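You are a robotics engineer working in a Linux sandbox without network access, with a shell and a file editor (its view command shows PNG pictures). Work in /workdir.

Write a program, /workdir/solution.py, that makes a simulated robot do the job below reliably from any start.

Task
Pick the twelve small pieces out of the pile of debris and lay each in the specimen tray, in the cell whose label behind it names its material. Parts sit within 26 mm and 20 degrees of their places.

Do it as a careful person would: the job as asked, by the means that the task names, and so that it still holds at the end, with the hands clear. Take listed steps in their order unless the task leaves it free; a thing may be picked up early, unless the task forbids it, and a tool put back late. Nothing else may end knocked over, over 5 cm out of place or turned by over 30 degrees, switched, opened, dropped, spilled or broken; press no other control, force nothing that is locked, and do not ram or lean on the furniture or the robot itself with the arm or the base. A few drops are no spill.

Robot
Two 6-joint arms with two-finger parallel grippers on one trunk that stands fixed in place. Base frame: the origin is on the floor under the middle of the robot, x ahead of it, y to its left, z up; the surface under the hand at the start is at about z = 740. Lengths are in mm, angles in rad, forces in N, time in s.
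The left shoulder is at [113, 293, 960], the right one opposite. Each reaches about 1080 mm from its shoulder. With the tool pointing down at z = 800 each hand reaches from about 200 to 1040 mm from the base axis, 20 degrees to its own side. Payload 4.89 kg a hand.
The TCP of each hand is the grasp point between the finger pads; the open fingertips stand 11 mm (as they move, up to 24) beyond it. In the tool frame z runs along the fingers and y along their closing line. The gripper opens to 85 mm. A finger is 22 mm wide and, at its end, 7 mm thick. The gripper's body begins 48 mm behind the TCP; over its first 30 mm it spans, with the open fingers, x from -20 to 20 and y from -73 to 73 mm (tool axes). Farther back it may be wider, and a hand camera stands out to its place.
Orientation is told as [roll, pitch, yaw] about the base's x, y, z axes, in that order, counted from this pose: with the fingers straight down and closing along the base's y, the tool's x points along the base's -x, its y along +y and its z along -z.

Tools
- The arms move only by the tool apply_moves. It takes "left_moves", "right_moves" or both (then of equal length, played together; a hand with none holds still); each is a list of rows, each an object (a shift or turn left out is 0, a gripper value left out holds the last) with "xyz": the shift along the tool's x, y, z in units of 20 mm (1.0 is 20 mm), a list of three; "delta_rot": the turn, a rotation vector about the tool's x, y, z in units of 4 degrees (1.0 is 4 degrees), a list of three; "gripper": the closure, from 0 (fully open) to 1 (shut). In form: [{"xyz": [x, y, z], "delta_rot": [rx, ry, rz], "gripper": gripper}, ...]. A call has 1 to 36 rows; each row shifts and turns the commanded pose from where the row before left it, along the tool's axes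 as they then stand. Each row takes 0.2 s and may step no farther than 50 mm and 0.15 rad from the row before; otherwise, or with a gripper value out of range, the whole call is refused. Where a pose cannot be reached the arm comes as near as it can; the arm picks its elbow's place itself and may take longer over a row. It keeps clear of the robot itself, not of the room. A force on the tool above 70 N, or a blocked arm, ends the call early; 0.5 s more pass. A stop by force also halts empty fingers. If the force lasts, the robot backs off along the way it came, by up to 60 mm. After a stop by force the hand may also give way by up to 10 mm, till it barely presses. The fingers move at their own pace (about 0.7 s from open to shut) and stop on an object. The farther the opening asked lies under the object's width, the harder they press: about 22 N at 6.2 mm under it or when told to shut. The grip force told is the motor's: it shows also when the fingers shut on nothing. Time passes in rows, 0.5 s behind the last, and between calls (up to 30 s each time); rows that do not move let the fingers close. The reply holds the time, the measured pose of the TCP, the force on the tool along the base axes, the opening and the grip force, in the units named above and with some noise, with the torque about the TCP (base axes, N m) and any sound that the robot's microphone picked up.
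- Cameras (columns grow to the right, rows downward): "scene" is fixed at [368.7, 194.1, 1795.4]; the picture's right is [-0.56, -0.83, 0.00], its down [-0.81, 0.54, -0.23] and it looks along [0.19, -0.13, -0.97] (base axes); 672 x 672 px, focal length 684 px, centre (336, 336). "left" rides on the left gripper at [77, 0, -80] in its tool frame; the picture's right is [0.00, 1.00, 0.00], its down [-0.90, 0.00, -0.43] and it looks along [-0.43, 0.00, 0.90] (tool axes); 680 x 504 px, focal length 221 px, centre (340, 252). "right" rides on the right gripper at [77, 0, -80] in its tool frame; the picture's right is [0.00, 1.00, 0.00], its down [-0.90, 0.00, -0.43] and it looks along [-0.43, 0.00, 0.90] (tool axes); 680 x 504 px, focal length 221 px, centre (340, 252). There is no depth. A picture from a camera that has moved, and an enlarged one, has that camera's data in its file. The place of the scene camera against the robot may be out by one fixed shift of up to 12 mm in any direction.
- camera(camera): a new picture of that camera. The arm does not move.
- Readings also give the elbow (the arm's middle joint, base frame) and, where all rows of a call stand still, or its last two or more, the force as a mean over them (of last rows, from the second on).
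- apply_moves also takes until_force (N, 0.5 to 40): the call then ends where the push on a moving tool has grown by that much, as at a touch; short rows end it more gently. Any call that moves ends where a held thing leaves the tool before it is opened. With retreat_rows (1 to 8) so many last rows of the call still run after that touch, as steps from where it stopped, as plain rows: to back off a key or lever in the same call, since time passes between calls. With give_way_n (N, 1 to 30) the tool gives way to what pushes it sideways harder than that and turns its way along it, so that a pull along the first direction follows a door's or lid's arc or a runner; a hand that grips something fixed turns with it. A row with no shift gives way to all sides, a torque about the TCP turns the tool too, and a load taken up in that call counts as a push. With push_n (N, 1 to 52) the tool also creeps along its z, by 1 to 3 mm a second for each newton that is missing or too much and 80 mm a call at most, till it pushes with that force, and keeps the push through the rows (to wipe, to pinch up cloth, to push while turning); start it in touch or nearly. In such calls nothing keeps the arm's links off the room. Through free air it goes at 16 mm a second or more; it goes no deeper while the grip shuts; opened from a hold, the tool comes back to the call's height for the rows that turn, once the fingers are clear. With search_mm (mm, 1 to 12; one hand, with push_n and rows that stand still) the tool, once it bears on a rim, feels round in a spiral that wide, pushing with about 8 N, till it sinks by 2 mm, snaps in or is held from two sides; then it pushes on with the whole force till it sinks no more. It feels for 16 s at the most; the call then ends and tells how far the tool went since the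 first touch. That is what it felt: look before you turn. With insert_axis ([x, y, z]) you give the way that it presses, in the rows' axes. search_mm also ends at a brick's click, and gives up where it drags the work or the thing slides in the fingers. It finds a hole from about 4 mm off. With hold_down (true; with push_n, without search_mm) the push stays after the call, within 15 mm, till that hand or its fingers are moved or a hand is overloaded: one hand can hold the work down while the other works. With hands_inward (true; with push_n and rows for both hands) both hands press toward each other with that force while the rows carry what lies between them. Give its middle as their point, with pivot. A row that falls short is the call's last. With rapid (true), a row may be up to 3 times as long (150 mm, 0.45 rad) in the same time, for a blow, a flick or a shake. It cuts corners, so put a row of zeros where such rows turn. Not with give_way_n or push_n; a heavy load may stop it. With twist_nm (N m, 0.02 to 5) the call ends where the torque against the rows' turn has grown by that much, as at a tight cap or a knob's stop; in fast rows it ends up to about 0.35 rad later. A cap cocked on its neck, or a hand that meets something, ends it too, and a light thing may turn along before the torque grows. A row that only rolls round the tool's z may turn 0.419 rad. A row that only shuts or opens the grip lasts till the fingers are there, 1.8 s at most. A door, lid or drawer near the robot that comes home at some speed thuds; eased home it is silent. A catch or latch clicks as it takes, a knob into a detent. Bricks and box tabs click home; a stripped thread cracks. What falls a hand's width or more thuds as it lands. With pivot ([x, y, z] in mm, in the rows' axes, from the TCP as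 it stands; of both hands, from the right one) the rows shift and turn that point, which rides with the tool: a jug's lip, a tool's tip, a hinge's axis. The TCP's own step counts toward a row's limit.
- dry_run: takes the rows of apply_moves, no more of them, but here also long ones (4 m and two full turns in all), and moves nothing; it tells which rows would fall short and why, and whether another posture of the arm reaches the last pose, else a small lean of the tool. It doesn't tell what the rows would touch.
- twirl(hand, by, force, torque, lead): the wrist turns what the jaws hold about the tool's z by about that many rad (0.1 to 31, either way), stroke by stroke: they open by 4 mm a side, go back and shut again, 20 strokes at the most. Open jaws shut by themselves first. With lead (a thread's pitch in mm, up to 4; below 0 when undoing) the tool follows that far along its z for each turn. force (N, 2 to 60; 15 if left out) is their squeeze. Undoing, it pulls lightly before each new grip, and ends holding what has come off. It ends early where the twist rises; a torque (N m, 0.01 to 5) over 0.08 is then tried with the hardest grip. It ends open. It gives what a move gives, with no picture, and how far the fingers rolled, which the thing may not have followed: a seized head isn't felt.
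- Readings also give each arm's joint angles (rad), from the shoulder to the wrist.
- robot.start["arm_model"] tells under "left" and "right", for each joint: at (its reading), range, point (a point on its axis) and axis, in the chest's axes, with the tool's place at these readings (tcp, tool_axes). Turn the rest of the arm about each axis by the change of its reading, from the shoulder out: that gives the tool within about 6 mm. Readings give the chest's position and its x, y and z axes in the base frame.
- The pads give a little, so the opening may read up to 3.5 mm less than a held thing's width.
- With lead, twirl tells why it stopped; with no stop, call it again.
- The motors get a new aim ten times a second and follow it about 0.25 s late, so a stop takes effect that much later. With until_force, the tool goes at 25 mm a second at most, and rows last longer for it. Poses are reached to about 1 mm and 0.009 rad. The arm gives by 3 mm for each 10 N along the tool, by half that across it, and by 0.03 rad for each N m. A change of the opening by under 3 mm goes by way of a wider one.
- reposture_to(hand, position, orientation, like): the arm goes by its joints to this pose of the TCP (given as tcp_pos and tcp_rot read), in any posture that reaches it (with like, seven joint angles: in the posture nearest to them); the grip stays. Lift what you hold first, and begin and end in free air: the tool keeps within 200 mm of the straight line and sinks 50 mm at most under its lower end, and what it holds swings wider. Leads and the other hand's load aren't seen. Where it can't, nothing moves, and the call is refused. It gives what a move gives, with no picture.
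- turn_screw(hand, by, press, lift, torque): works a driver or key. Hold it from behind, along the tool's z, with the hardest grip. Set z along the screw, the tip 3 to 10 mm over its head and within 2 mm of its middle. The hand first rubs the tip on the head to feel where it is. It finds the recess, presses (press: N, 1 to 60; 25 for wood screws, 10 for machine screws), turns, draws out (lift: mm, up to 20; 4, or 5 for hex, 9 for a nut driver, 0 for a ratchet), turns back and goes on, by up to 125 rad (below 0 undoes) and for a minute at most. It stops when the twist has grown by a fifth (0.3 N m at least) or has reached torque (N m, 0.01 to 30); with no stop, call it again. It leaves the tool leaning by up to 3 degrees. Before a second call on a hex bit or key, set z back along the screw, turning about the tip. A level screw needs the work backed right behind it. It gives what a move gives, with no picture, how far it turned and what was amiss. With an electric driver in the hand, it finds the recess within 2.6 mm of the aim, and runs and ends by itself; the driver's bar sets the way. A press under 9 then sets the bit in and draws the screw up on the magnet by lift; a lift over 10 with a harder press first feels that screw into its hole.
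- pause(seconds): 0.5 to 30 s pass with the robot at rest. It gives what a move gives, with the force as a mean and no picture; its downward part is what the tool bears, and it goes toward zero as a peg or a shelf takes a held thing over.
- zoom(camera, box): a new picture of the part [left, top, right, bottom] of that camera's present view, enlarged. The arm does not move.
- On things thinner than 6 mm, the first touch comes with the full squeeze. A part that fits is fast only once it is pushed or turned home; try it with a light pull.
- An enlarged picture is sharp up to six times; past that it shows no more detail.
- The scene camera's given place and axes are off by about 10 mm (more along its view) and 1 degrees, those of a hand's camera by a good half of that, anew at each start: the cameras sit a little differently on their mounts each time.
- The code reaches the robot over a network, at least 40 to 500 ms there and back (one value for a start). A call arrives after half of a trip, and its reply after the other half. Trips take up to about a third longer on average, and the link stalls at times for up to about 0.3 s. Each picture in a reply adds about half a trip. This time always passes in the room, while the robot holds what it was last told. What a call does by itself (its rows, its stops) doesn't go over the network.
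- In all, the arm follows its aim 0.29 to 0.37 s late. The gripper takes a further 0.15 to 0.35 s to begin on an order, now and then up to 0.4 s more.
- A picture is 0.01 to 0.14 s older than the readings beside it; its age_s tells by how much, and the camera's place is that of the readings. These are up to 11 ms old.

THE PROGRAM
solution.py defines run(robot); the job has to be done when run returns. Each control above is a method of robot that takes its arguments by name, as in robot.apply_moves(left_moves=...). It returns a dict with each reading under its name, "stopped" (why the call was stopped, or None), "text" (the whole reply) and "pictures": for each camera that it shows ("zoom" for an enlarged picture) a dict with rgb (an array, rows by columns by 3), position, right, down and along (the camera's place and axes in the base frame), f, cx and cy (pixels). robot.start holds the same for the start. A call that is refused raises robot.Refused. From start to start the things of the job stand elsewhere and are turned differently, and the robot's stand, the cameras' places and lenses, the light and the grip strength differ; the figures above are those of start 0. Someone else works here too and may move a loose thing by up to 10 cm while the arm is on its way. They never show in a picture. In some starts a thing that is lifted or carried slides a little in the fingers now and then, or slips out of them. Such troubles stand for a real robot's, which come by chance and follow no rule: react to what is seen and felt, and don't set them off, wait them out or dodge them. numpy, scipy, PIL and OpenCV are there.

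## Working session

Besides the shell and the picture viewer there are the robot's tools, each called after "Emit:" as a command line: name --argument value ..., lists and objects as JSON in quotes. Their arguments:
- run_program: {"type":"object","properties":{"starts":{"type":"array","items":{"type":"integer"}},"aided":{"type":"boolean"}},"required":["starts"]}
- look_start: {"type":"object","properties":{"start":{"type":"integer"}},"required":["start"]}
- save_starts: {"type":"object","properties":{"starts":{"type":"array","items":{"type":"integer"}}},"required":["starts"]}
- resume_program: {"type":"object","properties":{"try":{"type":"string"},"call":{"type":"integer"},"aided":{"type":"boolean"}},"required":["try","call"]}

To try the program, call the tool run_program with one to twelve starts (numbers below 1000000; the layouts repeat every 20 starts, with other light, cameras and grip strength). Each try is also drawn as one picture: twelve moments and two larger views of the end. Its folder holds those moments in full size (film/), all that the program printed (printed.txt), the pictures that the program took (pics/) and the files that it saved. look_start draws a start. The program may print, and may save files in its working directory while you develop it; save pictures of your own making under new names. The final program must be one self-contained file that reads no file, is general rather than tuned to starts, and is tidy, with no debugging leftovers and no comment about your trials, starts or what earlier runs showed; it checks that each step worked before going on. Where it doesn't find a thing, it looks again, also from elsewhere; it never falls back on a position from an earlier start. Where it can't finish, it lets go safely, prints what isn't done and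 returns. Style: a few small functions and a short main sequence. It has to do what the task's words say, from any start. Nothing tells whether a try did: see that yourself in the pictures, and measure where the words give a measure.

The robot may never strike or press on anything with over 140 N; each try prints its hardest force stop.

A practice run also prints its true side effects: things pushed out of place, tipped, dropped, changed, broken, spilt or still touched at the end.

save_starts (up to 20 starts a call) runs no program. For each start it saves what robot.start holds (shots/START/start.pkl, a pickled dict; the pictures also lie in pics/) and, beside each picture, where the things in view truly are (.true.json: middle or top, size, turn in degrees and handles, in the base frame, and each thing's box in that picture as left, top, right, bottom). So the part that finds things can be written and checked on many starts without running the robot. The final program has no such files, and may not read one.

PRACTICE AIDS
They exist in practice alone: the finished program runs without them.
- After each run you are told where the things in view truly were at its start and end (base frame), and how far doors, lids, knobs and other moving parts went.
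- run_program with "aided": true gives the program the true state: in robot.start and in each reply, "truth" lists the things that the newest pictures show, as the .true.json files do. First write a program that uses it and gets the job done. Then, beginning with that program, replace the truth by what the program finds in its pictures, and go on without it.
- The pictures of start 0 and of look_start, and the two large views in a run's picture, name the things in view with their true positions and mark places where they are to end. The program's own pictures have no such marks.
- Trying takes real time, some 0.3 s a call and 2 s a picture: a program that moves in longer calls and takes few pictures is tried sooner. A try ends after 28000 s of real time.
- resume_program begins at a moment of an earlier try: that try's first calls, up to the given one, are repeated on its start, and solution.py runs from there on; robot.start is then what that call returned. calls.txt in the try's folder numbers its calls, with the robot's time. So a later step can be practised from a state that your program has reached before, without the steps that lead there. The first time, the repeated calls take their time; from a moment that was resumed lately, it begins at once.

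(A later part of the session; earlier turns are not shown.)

```bash
cd /workdir; ls -R runs/002_start0 | head -80; head -c 7000 runs/002_start0/printed.txt | tail -c 4500; cat runs/002_start0/calls.txt | head -20
```

```text
runs/002_start0:
calls.txt
film
film.png
pics
printed.txt
solution.py

runs/002_start0/film:
00_0s.png
01_5s.png
02_5s.png
03_11s.png
04_11s.png
05_18s.png
06_18s.png
07_26s.png
08_26s.png
09_34s.png
10_34s.png
11_35s.png

runs/002_start0/pics:
000_left.json
000_left.png
000_right.json
000_right.png
000_scene.json
000_scene.png
001_zoom.json
001_zoom.png
002_zoom.json
002_zoom.png
006_right.json
006_right.png
007_zoom.json
007_zoom.png
010_right.json
010_right.png
012_zoom.json
012_zoom.png
014_right.json
014_right.png
015_zoom.json
015_zoom.png
018_right.json
018_right.png
019_zoom.json
019_zoom.png
021_right.json
021_right.png
022_zoom.json
022_zoom.png
025_right.json
025_right.png
026_zoom.json
026_zoom.png
028_right.json
028_right.png
029_zoom.json
029_zoom.png
032_right.json
032_right.png
033_zoom.json
033_zoom.png
re': [559.0, 581.0, 758.0], 'size': [176.0, 84.0, 12.0], 'yaw': -1.0, 'tilt': 0, 'foot_top_z': [752.0, 764.0]}, 'plasterboard slab': {'name': 'plasterboard slab', 'centre': [555.0, 568.0, 746.0], 'size': [160.0, 94.0, 12.0], 'yaw': -13.0, 'tilt': 0, 'foot_top_z': [740.0, 752.0]}}
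4.20 times; it has an f, cx and cy of its own {'position': array([ 368.7,  194.1, 1795.4]), 'right': array([-0.557 , -0.8305,  0.    ]), 'down': array([-0.8091,  0.5427, -0.2252]), 'along': array([ 0.187 , -0.1255, -0.9743]), 'f': 2873.6, 'cx': 739.2, 'cy': 1201.2, 'age_s': 0.033, 'rgb': (672, 672, 3)} 1.9376554489135742
go left [ 550.  600. 1050.] 4 err [ 0.3 -0.2 -1.3] [-0.11  0.    0.  ] None [] t 3.1 wall 1.3
go right [ 700.  -20. 1000.] 5 err [0.  1.  0.5] [0.   0.06 0.  ] None [] t 5.0 wall 1.3
t: 5.0
left_tcp_pos: [550.3, 599.7, 1048.7]
left_tcp_rot: [0.0, 0.0, 0.0]
left_ft_force: [-0.4, 0.4, -0.2]
left_wrist_torque: [-0.03, 0.0, 0.0]
left_grip_width: 85.3
left_grasp_force: 0.1
left_joint angles: [-0.611, 0.056, 0.0, 1.756, 1.812, 1.571, -0.611]
left_elbow: [87.6, 426.5, 1383.8]
right_tcp_pos: [700.0, -19.0, 1000.5]
right_tcp_rot: [0.0, -0.599, 0.0]
right_ft_force: [0.5, 0.1, 1.1]
right_wrist_torque: [-0.02, 0.0, 0.0]
right_grip_width: 85.0
right_grasp_force: 0.0
right_joint angles: [0.464, 0.489, 0.0, 1.578, 2.615, 1.827, 0.393]
right_elbow: [234.5, -326.1, 1333.8]
right joints allow a turn about the tool's z of: [2.618, -3.316]
chest position: [-0.0, -0.1, 960.2]
chest axes: [[1.0, 0.0, -0.0001], [0.0, 1.0, 0.0], [0.0001, 0.0, 1.0]]
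2.02 times; it has an f, cx and cy of its own {'position': array([ 591.2,  -18.6, 1022.7]), 'right': array([ 1.1e-03,  1.0e+00, -6.0e-04]), 'down': array([ 0.5004, -0.    ,  0.8659]), 'along': array([ 0.8659, -0.0013, -0.5004]), 'f': 446.2, 'cx': 340.0, 'cy': 407.2, 'age_s': 0.016, 'rgb': (504, 680, 3)}
go right [ 600. -100. 1000.] 5 err [-1.7 -2.5 -2.7] [ 0.12 -0.34  0.17] None [] t 8.3 wall 1.8
go right [675. -99. 865.] 4 err [ 0.9 -0.7  1. ] [-0.23  0.29 -0.29] None [] t 10.1 wall 1.3
brick lump {'position': array([599.3, -98.7, 945.3]), 'right': array([ 0.0062,  1.    , -0.0027]), 'down': array([ 0.9037, -0.0045,  0.4282]), 'along': array([ 0.4282, -0.0051, -0.9037]), 'f': 929.7, 'cx': 340.0, 'cy': 604.8, 'age_s': 0.02, 'rgb': (504, 680, 3)}
go right [ 415. -222.  863.] 8 err [ 0.8  0.  -2.6] [ 0.23 -0.29  0.12] None [] t 13.8 wall 1.9
asphalt lump {'position': array([ 339.1, -222.5,  939.9]), 'right': array([-0.0022,  1.    ,  0.0014]), 'down': array([0.9016, 0.0014, 0.4327]), 'along': array([ 0.4327,  0.0022, -0.9016]), 'f': 929.7, 'cx': 340.0, 'cy': 604.8, 'age_s': 0.027, 'rgb': (504, 680, 3)}
go right [684.  15. 862.] 9 err [-0.4  1.1  0.5] [-0.4   0.34  0.17] None [] t 17.7 wall 2.4
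plaster chunk {'position': array([607.5,  15.8, 942.2]), 'right': array([-0.0022,  1.    , -0.005 ]), 'down': array([0.9036, 0.0041, 0.4284]), 'along': array([ 0.4284, -0.0036, -0.9036]), 'f': 929.7, 'cx': 344.2, 'cy': 596.4, 'age_s': 0.02, 'rgb': (504, 680, 3)}
go right [ 434. -295.  859.] 10 err [-3.2  2.1 -2.5] [ 0.29 -0.4  -0.29] None [] t 21.8 wall 2.1
chipboard corner {'position': array([ 354.2, -292.5,  935.9]), 'right': array([0.0054, 1.    , 0.0017]), 'down': array([ 0.9008, -0.0056,  0.4342]), 'along': array([ 4.342e-01, -8.000e-04, -9.008e-01]), 'f': 929.7, 'cx': 356.8, 'cy': 583.8, 'age_s': 0.026, 'rgb': (504, 680, 3)}
go right [655.  86. 862.] 12 err [-0.1 -2.4  2.3] [-0.23  0.4   0.12] None [] t 26.3 wall 2.3
waste pipe ring {'position': array([578.4,  83.6, 944.3]), 'right': array([-6.e-04,  1.e+00, -2.e-04]), 'down': array([9.046e-01, 6.000e-04, 4.264e-01]), 'along': array([ 4.264e-01,  1.000e-04, -9.046e-01]), 'f': 929.7, 'cx': 327.4, 'cy': 600.6, 'age_s': 0.042, 'rgb': (504, 680, 3)}
go right [665. 183. 861.] 3 err [-0.9 -0.6 -0.3] [ 0.17  0.11 -0.  ] None [] t 29.1 wall 1.1
copper elbow {'position': array([587.5, 181.9, 940.4]), 'right': array([-1.0e-04,  1.0e+00,  5.9e-03]), 'down': array([ 0.9029, -0.0025,  0.4298]), 'along': array([ 0.4298,  0.0053, -0.9029]), 'f': 929.7, 'cx': 344.2, 'cy': 596.4, 'age_s': 0.027, 'rgb': (504, 680, 3)}
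go right [ 647. -230.  873.] 11 err [ 0.2  1.3 -3.4] [ 0.11 -0.29  0.11] None [] t 33.5 wall 2.2
brass fitting {'position': array([ 570.3, -228.2,  949.1]), 'right': array([-7.0e-04,  1.0e+00, -1.3e-03]), 'down': array([0.9007, 0.0012, 0.4345]), 'along': array([ 0.4345, -0.001 , -0.9007]), 'f': 929.7, 'cx': 348.4, 'cy': 604.8, 'age_s': 0.018, 'rgb': (504, 680, 3)}
1 0.5 s zoom
2 1.1 s zoom
3 3.1 s apply_moves
4 5.0 s apply_moves
5 5.4 s camera
6 6.0 s zoom
7 8.3 s apply_moves
8 10.1 s apply_moves
9 10.5 s camera
10 11.0 s zoom
11 13.8 s apply_moves
12 14.2 s camera
13 14.7 s zoom
14 17.7 s apply_moves
15 18.1 s camera
16 18.6 s zoom
17 21.8 s apply_moves
18 22.2 s camera
19 22.7 s zoom
20 26.3 s apply_moves
```

View /workdir/runs/002_start0/film.png

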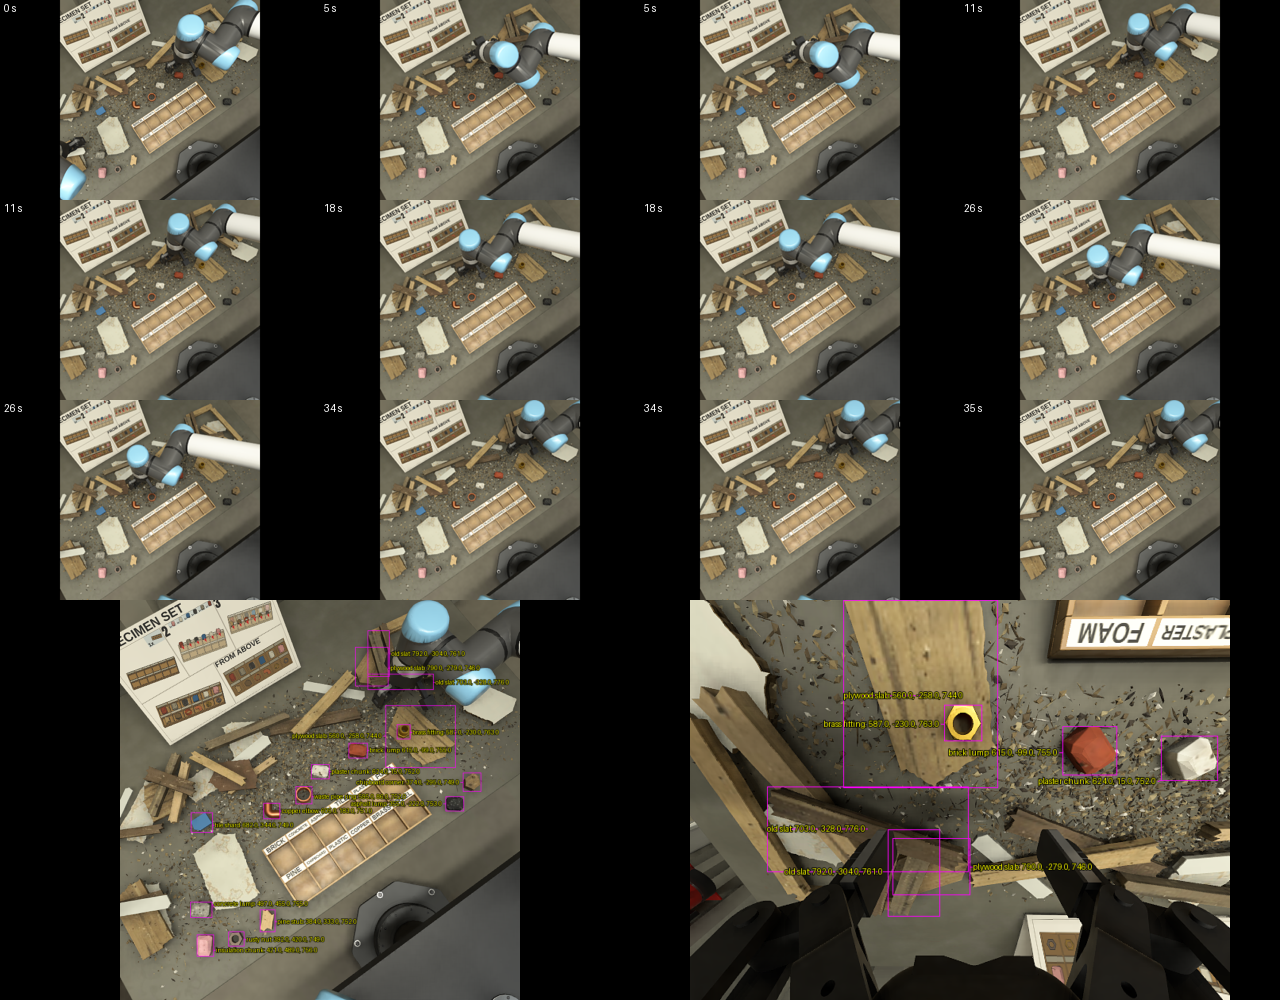

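```bash
cd /workdir; python3 -c "
import cv2,numpy as np
p='runs/002_start0/pics/'
a=[cv2.imread(p+f'{i:03d}_zoom.png') for i in (1,2)]
print([x.shape for x in a])
b=[cv2.imread(p+f'{i:03d}_zoom.png') for i in (12,15,19,22,26,29,33,7)]
print([x.shape for x in b])
cv2.imwrite('dev/a.png',np.hstack([cv2.resize(x,(1000,1000),interpolation=cv2.INTER_CUBIC) for x in a]))
b=[x[:,88:592] for x in b]
cv2.imwrite('dev/b.png',np.vstack([np.hstack(b[:4]),np.hstack(b[4:])]))
"
```

```text
[(672, 672, 3), (672, 672, 3)]
[(504, 680, 3), (504, 680, 3), (504, 680, 3), (504, 680, 3), (504, 680, 3), (504, 680, 3), (504, 680, 3), (504, 680, 3)]
```

View /workdir/dev/a.png

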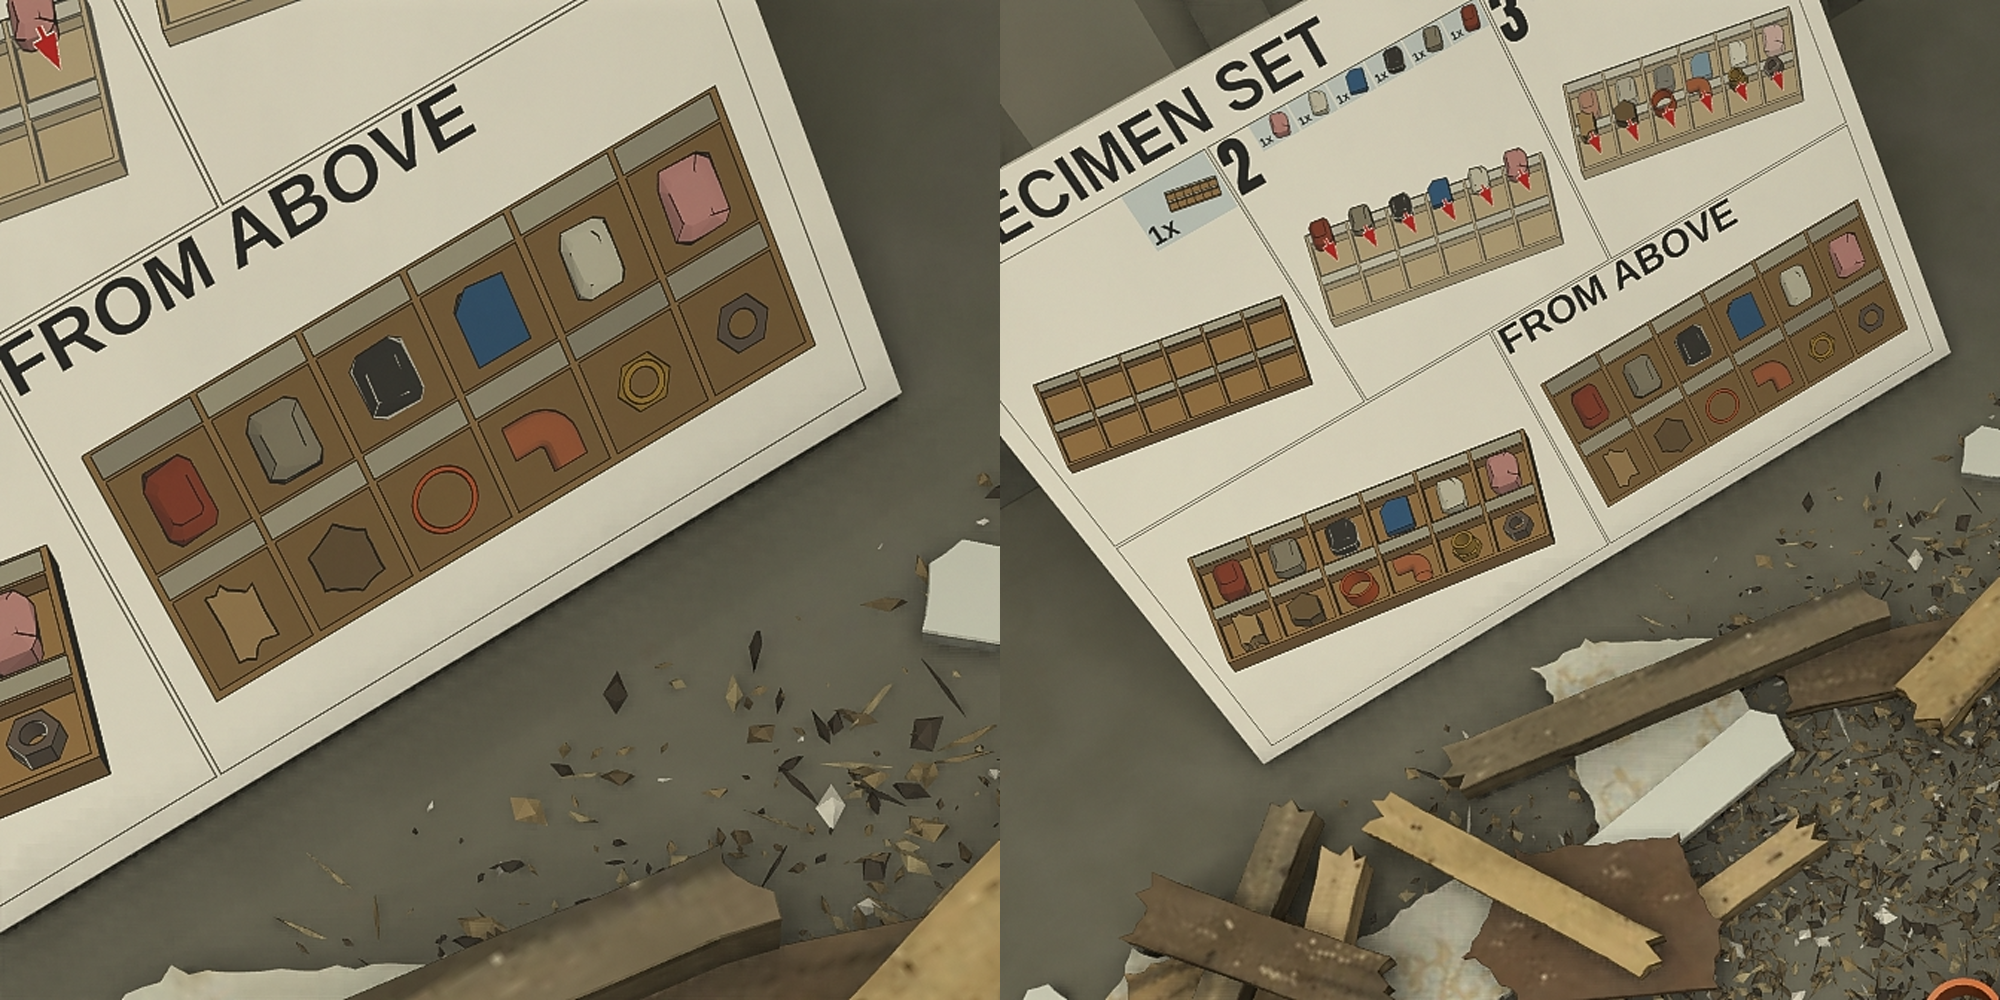

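View /workdir/dev/b.png

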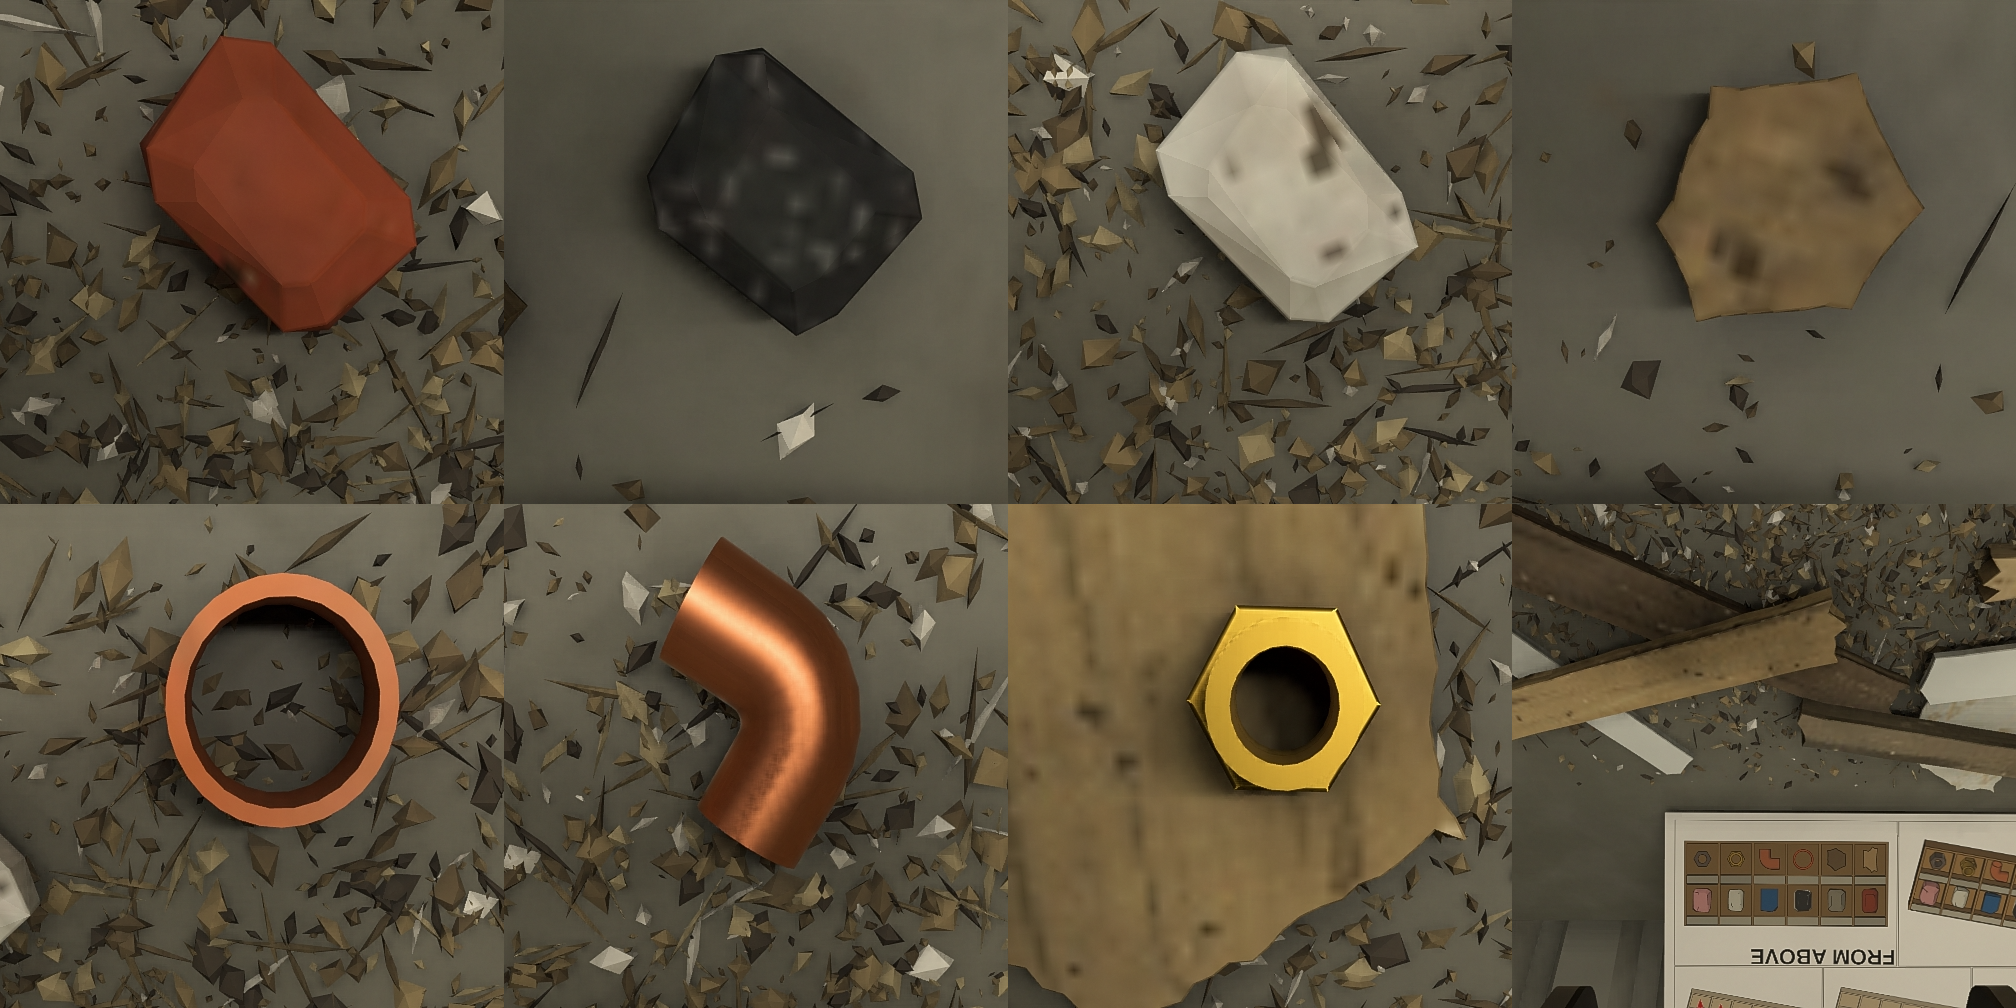

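```bash
cd /workdir; cat > dev/mot.py <<'E'
import numpy as np, cv2, pickle, time, json
from scipy.spatial.transform import Rotation as Rot
R0=np.diag([-1.,1,-1])
def rpy(r): return Rot.from_euler('xyz',r).as_matrix()@R0
CAM=np.array([77.,0,-80])
def proj(c,P):
    d=np.asarray(P,float)-c['position']
    z=d@c['along']
    return np.stack([c['cx']+c['f']*(d@c['right'])/z,c['cy']+c['f']*(d@c['down'])/z],-1)
class H:
    def __init__(s,robot):
        s.r=robot; s.st=robot.start; s.log=[]; s.truth={}; s.note(robot.start); s.out=open('log.txt','w')
    def note(s,r):
        for t in r.get('truth') or []: s.truth[t['name']]=t
    def pose(s,h): return np.array(s.st[h+'_tcp_pos'],float), rpy(s.st[h+'_tcp_rot'])
    def rows(s,h,p,R,grip=None,step=45):
        p0,Ra=s.pose(h); p=np.array(p,float)
        e0=Rot.from_matrix(Ra@R0).as_euler('xyz'); e1=Rot.from_matrix(R@R0).as_euler('xyz')
        n=int(max(1,np.ceil(np.linalg.norm(p-p0)/step),np.ceil(np.linalg.norm(e1-e0)/0.13)))
        rows=[]
        for i in range(n):
            Ri=rpy(e0+(e1-e0)*i/n); Rj=rpy(e0+(e1-e0)*(i+1)/n)
            row={'xyz':(Ri.T@(p-p0)/n/20).tolist(),'delta_rot':(np.degrees(Rot.from_matrix(Ri.T@Rj).as_rotvec())/4).tolist()}
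            if grip is not None: row['gripper']=grip
            rows.append(row)
        return rows
    def go(s,h,p,R,grip=None,step=45,settle=2,**kw):
        rows=s.rows(h,p,R,grip,step)+[{'xyz':[0,0,0]}]*settle
        while rows:
            s.st=s.r.apply_moves(**{h+'_moves':rows[:36]},**kw); rows=rows[36:]
        q,Rq=s.pose(h)
        print('go',h,np.round(p,1),'err',(q-p).round(1),np.degrees(Rot.from_matrix(Rq@R.T).as_rotvec()).round(2),s.st['stopped'],'t',s.st['t'],s.st[h+'_joint angles'],file=s.out,flush=True)
        return s.st
    def cam(s,h):
        p,R=s.pose(h)
        return dict(position=p+R@CAM,right=R@[0,1,0],down=R@[-.9023,0,-.4312],along=R@[-.4312,0,.9023],f=221.4,cx=340,cy=252)
    def shot(s,h,tag,P=None,half=45):
        if P is None: r=s.r.camera(camera=h); c=r['pictures'][h]
        else:
            c=s.cam(h) if h!='scene' else s.r.start['pictures']['scene']
            u=proj(c,P); k=half*c['f']/((P-c['position'])@c['along']); kx=k*(680/504 if h!='scene' else 1)
            r=s.r.zoom(camera=h,box=[int(u[0]-kx),int(u[1]-k),int(u[0]+kx),int(u[1]+k)]); c=r['pictures']['zoom']
        s.note(r)
        c=dict(c); c['tag']=tag; c['cam']=h; c['truth']=r.get('truth')
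        if h!='scene': c['tcp']=s.pose(h); c['width']=s.st[h+'_grip_width']
        c['png']=cv2.imencode('.png',c['rgb'])[1]; rgb=c.pop('rgb')
        s.log.append(c); return dict(c,rgb=rgb)
    def save(s): pickle.dump(dict(pics=s.log,truth=s.truth),open('data.pkl','wb'))
    def calib(s,h,c):
        for i,e in enumerate([(0,0,0),(0,0.3,1.2),(0.35,-0.2,0.6),(-0.35,-0.2,-0.6),(0,0.3,-1.2),(0,-0.35,0)]):
            R=rpy(e); cam=np.array(c)-R@[-.2,0,.98]*260
            s.go(h,cam-R@CAM,R); s.shot(h,('calib',i),np.array(c),half=130)
PARK={'left':[380,560,1130],'right':[380,-560,1130]}
NAMES=['brick lump','concrete lump','asphalt lump','tile shard','plaster chunk','insulation chunk','pine stub','chipboard corner','waste pipe ring','copper elbow','brass fitting','rusty nut']
E
cat dev/mot.py > solution.py; cat >> solution.py <<'E'
def run(robot):
    h=H(robot)
    for a in PARK: h.go(a,PARK[a],R0)
    h.shot('scene',('full',))
    T=dict(h.truth)
    for hand in ('right','left'):
        s=1 if hand=='left' else -1
        h.calib(hand,[600,50+s*100,740])
        for x,y in [(450,50),(450,50+s*150),(350,50),(550,50+s*150)]:
            h.go(hand,[x+77,y,930],R0); h.shot(hand,('tray',),np.array([450,y,760.]),half=110)
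        for n in NAMES:
            c=np.array(T[n]['centre'])
            if (c[1]>50)!=(hand=='left'): continue
            h.go(hand,c+[77,0,90],R0); h.shot(hand,(n,'top'),c,half=36)
            for yaw in (-135,-90,-45,0,45,90,135):
                R=rpy([0,0,np.radians(yaw)]); cam=c+R@[135,0,-160]
                h.go(hand,cam-R@CAM,R); h.shot(hand,(n,yaw),c,half=36)
            R=rpy([0,0,np.radians(135)]); cam=c+R@[95,-95,-160]
            h.go(hand,cam-R@CAM,R); h.shot(hand,(n,180),c,half=36)
        h.go(hand,PARK[hand],R0)
        h.save()
    for g in (0.1,0.2,0.3,0.4,0.5,0.6,0.7,0.8,1.0):
        r=robot.apply_moves(right_moves=[{'gripper':g}]+[{'xyz':[0,0,0]}]*3); h.st=r
        print(g,r['right_grip_width'],r['right_grasp_force'],file=h.out,flush=True)
        if g in (0.3,0.5,0.7): h.shot('right',('grip',g))
    h.save()
E
```

```text
(no output)
```

Emit:
run_program --starts '[0]' --aided true

```text
start 0: the program crashed; ended at 43 s after 23 calls; force stops 0; side effects: none; picture: runs/003_start0/film.png
truly, at the start (base frame, mm): brick lump middle [615.0, -99.0, 755.0], turned -135.0 degrees; concrete lump middle [497.0, 455.0, 755.0], turned -127.0 degrees; asphalt lump middle [355.0, -222.0, 753.0], turned -127.0 degrees; tile shard middle [682.0, 344.0, 749.0], turned 90.0 degrees; plaster chunk middle [624.0, 15.0, 752.0], turned 44.0 degrees; insulation chunk middle [421.0, 489.0, 756.0], turned 147.0 degrees; pine stub middle [384.0, 333.0, 752.0], turned -42.0 degrees; chipboard corner middle [374.0, -295.0, 749.0], turned 94.0 degrees; waste pipe ring middle [595.0, 86.0, 752.0], turned -67.0 degrees; copper elbow middle [605.0, 183.0, 751.0], turned 148.0 degrees; brass fitting middle [587.0, -230.0, 763.0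], turned 118.0 degrees; rusty nut middle [392.0, 420.0, 749.0], turned -92.0 degrees; plastic moulding middle [589.0, 577.0, 779.0], turned -115.0 degrees; old slat middle [596.0, 579.0, 770.0], turned -109.0 degrees; plywood slab middle [559.0, 581.0, 758.0], turned -1.0 degrees; plasterboard slab middle [555.0, 568.0, 746.0], turned -13.0 degrees
truly, at the end (base frame, mm): brick lump middle [615.0, -99.0, 755.0], turned -135.0 degrees; concrete lump middle [497.0, 455.0, 755.0], turned -127.0 degrees; asphalt lump middle [355.0, -222.0, 753.0], turned -127.0 degrees; tile shard middle [682.0, 344.0, 749.0], turned 90.0 degrees; plaster chunk middle [624.0, 15.0, 752.0], turned 44.0 degrees; insulation chunk middle [421.0, 489.0, 756.0], turned 147.0 degrees; pine stub middle [384.0, 333.0, 752.0], turned -42.0 degrees; chipboard corner middle [374.0, -295.0, 749.0], turned 94.0 degrees; waste pipe ring middle [595.0, 86.0, 752.0], turned -67.0 degrees; copper elbow middle [605.0, 183.0, 751.0], turned 148.0 degrees; brass fitting middle [587.0, -230.0, 763.0], turned 118.0 degrees; rusty nut middle [392.0, 420.0, 749.0], turned -92.0 degrees; long pine slat middle [772.0, -100.0, 756.0], turned -74.0 degrees; old slat middle [749.0, -53.0, 746.0], turned -113.0 degrees; plastic moulding middle [795.0, -149.0, 743.0], turned -135.0 degrees; plywood slab middle [560.0, -258.0, 744.0], turned -170.0 degrees
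Traceback (most recent call last):
  File "solution.py", line 64, in run
    h.go(hand,[x+77,y,930],R0); h.shot(hand,('tray',),np.array([450,y,760.]),half=110)
                                ~~~~~~^^^^^^^^^^^^^^^^^^^^^^^^^^^^^^^^^^^^^^^^^^^^^^^^
  File "solution.py", line 42, in shot
    r=s.r.zoom(camera=h,box=[int(u[0]-kx),int(u[1]-k),int(u[0]+kx),int(u[1]+k)]); c=r['pictures']['zoom']
Refused: -126 is not a number from 0 to 504
```

```bash
cd /workdir; cat runs/003_start0/log.txt; python3 - <<'E'
s=open('dev/mot.py').read()
old=s[s.index("            r=s.r.zoom("):s.index("        s.note(r)\n        c=dict")]
new="""            W,Hh=(672,672) if h=='scene' else (680,504)
            k=min(k,Hh/2); kx=min(kx,W/2); u=np.clip(u,[kx,k],[W-kx,Hh-k])
            r=s.r.zoom(camera=h,box=[int(u[0]-kx),int(u[1]-k),int(u[0]+kx),int(u[1]+k)]); c=r['pictures']['zoom']
"""
open('dev/mot.py','w').write(s.replace(old,new))
t=open('solution.py').read()
open('solution.py','w').write(t.replace(old,new))
E
```

```text
go left [ 380  560 1130] err [-0.5 -0.3 -1.5] [0. 0. 0.] None t 2.9 [-0.806, -0.41, 0.0, 1.929, 1.518, 1.571, -0.806]
go right [ 380 -560 1130] err [-0.1  0.8  0.8] [0. 0. 0.] None t 7.0 [-0.805, -0.41, 0.0, 1.922, 1.511, 1.571, -0.805]
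go right [625.  -50.  914.8] err [ 0.3  0.7 -3.2] [0. 0. 0.] None t 11.8 [0.38, 0.522, 0.0, 1.511, 2.033, 1.571, 0.38]
go right [627.4  20.4 899.6] err [ 0.9 -1.4  2.6] [0.15 0.06 0.2 ] None t 15.8 [0.532, 0.766, 0.0, 1.086, 1.614, 1.754, -0.649]
go right [ 627.1 -104.1  905.9] err [-0.8 -0.2 -0.2] [-0.28  0.01  0.01] None t 19.2 [0.15, 0.431, 0.0, 1.733, 2.185, 1.175, -0.48]
go right [627.1   4.1 905.9] err [ 0.2  0.5 -0.1] [ 0.14  0.11 -0.22] None t 23.4 [0.557, 0.759, 0.0, 1.107, 1.611, 1.881, 1.237]
go right [ 627.4 -120.4  899.6] err [-0.7  0.   1.2] [ 0.08 -0.2   0.1 ] None t 26.8 [0.162, 0.456, 0.0, 1.662, 2.056, 1.276, 1.351]
go right [563.5 -50.  912.8] err [-0.2 -0.8  0.2] [-0.11 -0.17 -0.1 ] None t 31.0 [0.48, 0.351, 0.0, 1.911, 2.578, 1.733, 0.456]
go right [527  50 930] err [-1.5 -1.2  1.5] [-0.11  0.   -0.23] None t 33.6 [0.585, 0.468, 0.0, 1.539, 2.007, 1.571, 0.588]
go right [ 527 -100  930] err [ 0.6  3.8 -0.6] [0.11 0.23 0.34] None t 36.4 [0.367, 0.274, 0.0, 1.826, 2.096, 1.569, 0.361]
go right [427  50 930] err [-0.4  0.5 -0.9] [ 0.23 -0.17 -0.17] None t 39.2 [0.682, 0.33, 0.0, 1.751, 2.086, 1.571, 0.686]
go right [ 627 -100  930] err [ 4.7 -2.6  2.7] [-0.29  0.12 -0.23] None t 42.3 [0.302, 0.454, 0.0, 1.557, 2.009, 1.574, 0.305]
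```

Emit:
run_program --starts '[0]' --aided true

```text
start 0: the program ran to its end; ended at 519 s after 273 calls; force stops 0; side effects: none; picture: runs/004_start0/film.png
truly, at the start (base frame, mm): brick lump middle [615.0, -99.0, 755.0], turned -135.0 degrees; concrete lump middle [497.0, 455.0, 755.0], turned -127.0 degrees; asphalt lump middle [355.0, -222.0, 753.0], turned -127.0 degrees; tile shard middle [682.0, 344.0, 749.0], turned 90.0 degrees; plaster chunk middle [624.0, 15.0, 752.0], turned 44.0 degrees; insulation chunk middle [421.0, 489.0, 756.0], turned 147.0 degrees; pine stub middle [384.0, 333.0, 752.0], turned -42.0 degrees; chipboard corner middle [374.0, -295.0, 749.0], turned 94.0 degrees; waste pipe ring middle [595.0, 86.0, 752.0], turned -67.0 degrees; copper elbow middle [605.0, 183.0, 751.0], turned 148.0 degrees; brass fitting middle [587.0, -230.0, 763.0], turned 118.0 degrees; rusty nut middle [392.0, 420.0, 749.0], turned -92.0 degrees; plastic moulding middle [589.0, 577.0, 779.0], turned -115.0 degrees; old slat middle [596.0, 579.0, 770.0], turned -109.0 degrees; plywood slab middle [559.0, 581.0, 758.0], turned -1.0 degrees; plasterboard slab middle [555.0, 568.0, 746.0], turned -13.0 degrees
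truly, at the end (base frame, mm): brick lump middle [615.0, -99.0, 755.0], turned -135.0 degrees; concrete lump middle [497.0, 455.0, 755.0], turned -127.0 degrees; asphalt lump middle [355.0, -222.0, 753.0], turned -127.0 degrees; tile shard middle [682.0, 344.0, 749.0], turned 90.0 degrees; plaster chunk middle [624.0, 15.0, 752.0], turned 44.0 degrees; insulation chunk middle [421.0, 489.0, 756.0], turned 147.0 degrees; pine stub middle [384.0, 333.0, 752.0], turned -42.0 degrees; chipboard corner middle [374.0, -295.0, 749.0], turned 94.0 degrees; waste pipe ring middle [595.0, 86.0, 752.0], turned -67.0 degrees; copper elbow middle [605.0, 183.0, 751.0], turned 148.0 degrees; brass fitting middle [587.0, -230.0, 763.0], turned 118.0 degrees; rusty nut middle [392.0, 420.0, 749.0], turned -92.0 degrees; plastic moulding middle [589.0, 577.0, 779.0], turned -115.0 degrees; plywood slab middle [559.0, 581.0, 758.0], turned -1.0 degrees; old slat middle [596.0, 579.0, 770.0], turned -109.0 degrees; faced slab middle [529.0, -468.0, 746.0], turned -151.0 degrees
```

```bash
cd /workdir; tail -22 runs/004_start0/log.txt; cat > dev/util.py <<'E'
import pickle,cv2,numpy as np
def load(p):
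    d=pickle.load(open(p,'rb'))
    for c in d['pics']:
        c['rgb']=cv2.imdecode(c.pop('png'),1)
    return d
def sheet(ims,cols,path,size=None):
    ims=[cv2.resize(i,size,interpolation=cv2.INTER_AREA) if size else i for i in ims]
    while len(ims)%cols: ims.append(np.zeros_like(ims[0]))
    cv2.imwrite(path,np.vstack([np.hstack(ims[i:i+cols]) for i in range(0,len(ims),cols)])[:,:,::-1])
E
cd dev; python3 -c "
from util import *
from mot import NAMES
d=load('../runs/004_start0/data.pkl')
ims=[]
for n in NAMES:
    P=[c for c in d['pics'] if c['tag'][0]==n]
    ims+=[P[i]['rgb'][22:482,110:570] for i in (0,2,4,6)]
sheet(ims,8,'a.png',(250,250))
sheet([c['rgb'] for c in d['pics'] if c['tag'][0] in('tray','grip','calib') and c['cam']=='right'][2:11]+[c['rgb'] for c in d['pics'] if c['tag'][0]=='grip'][1:]+[cv2.resize(d['pics'][0]['rgb'],(680,504))],4,'b.png',(510,378))
"
```

```text
go left [605. 125. 831.] err [ 0.4 -0.3  0.5] [-0.17 -0.    0.01] None t 450.9 [0.278, 0.513, 0.0, 1.772, 2.286, 1.567, 1.848]
go left [646. 142. 831.] err [ 0.3 -0.2  0.2] [-0.28  0.04 -0.18] None t 454.2 [0.234, 0.569, 0.0, 1.677, 2.246, 1.566, 2.587]
go left [684.9 237.4 831. ] err [ 0.2 -0.1  0.6] [ 0.2  -0.36  0.33] None t 456.8 [0.079, 0.571, 0.0, 1.672, 2.248, 1.576, 2.44]
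go left [469. 420. 839.] err [-0.2  1.4  0.5] [ 0.    0.4  -0.23] None t 462.6 [-0.335, 0.087, 0.0, 2.36, 2.44, 1.573, -0.339]
go left [433. 461. 829.] err [-0.5 -0.  -0.3] [-0.28 -0.12  0.01] None t 468.4 [-0.478, 0.035, 0.0, 2.464, 2.501, 1.566, -2.834]
go left [392. 478. 829.] err [ 0.3  0.5 -1.3] [ 0.29 -0.11 -0.01] None t 471.8 [-0.579, -0.058, 0.0, 2.56, 2.508, 1.574, -2.15]
go left [351. 461. 829.] err [ 0.2 -1.6  0.8] [ 0.16 -0.16  0.02] None t 475.1 [-0.607, -0.202, 0.0, 2.663, 2.466, 1.573, -1.391]
go left [334. 420. 829.] err [-0.1  0.6  0.4] [-0.11  0.29  0.  ] None t 478.5 [-0.513, -0.276, 0.0, 2.705, 2.424, 1.571, -0.515]
go left [351. 379. 829.] err [0.2 0.5 0. ] [0.08 0.08 0.03] None t 481.9 [-0.335, -0.197, 0.0, 2.662, 2.464, 1.573, 0.45]
go left [392. 362. 829.] err [-0.5  0.4  0.1] [-0.11 -0.29  0.3 ] None t 485.3 [-0.239, -0.065, 0.0, 2.564, 2.501, 1.569, 1.337]
go left [433. 379. 829.] err [ 1.8 -0.6 -0.4] [-0.08  0.08 -0.3 ] None t 488.7 [-0.253, 0.042, 0.0, 2.457, 2.498, 1.571, 2.098]
go left [471.9 474.4 829. ] err [-1.8  0.1  0.7] [-0.08  0.08  0.1 ] None t 491.2 [-0.463, 0.122, 0.0, 2.361, 2.482, 1.569, 1.895]
go left [ 380  560 1130] err [ 0.9 -0.2 -0.4] [ 0.17 -0.11  0.23] None t 497.1 [-0.803, -0.408, 0.0, 1.925, 1.52, 1.573, -0.799]
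0.1 77.4 0.0
0.2 67.8 0.1
0.3 60.0 0.1
0.4 51.1 0.1
0.5 41.9 0.1
0.6 34.2 0.1
0.7 25.3 0.0
0.8 17.1 0.2
1.0 0.0 18.1
```

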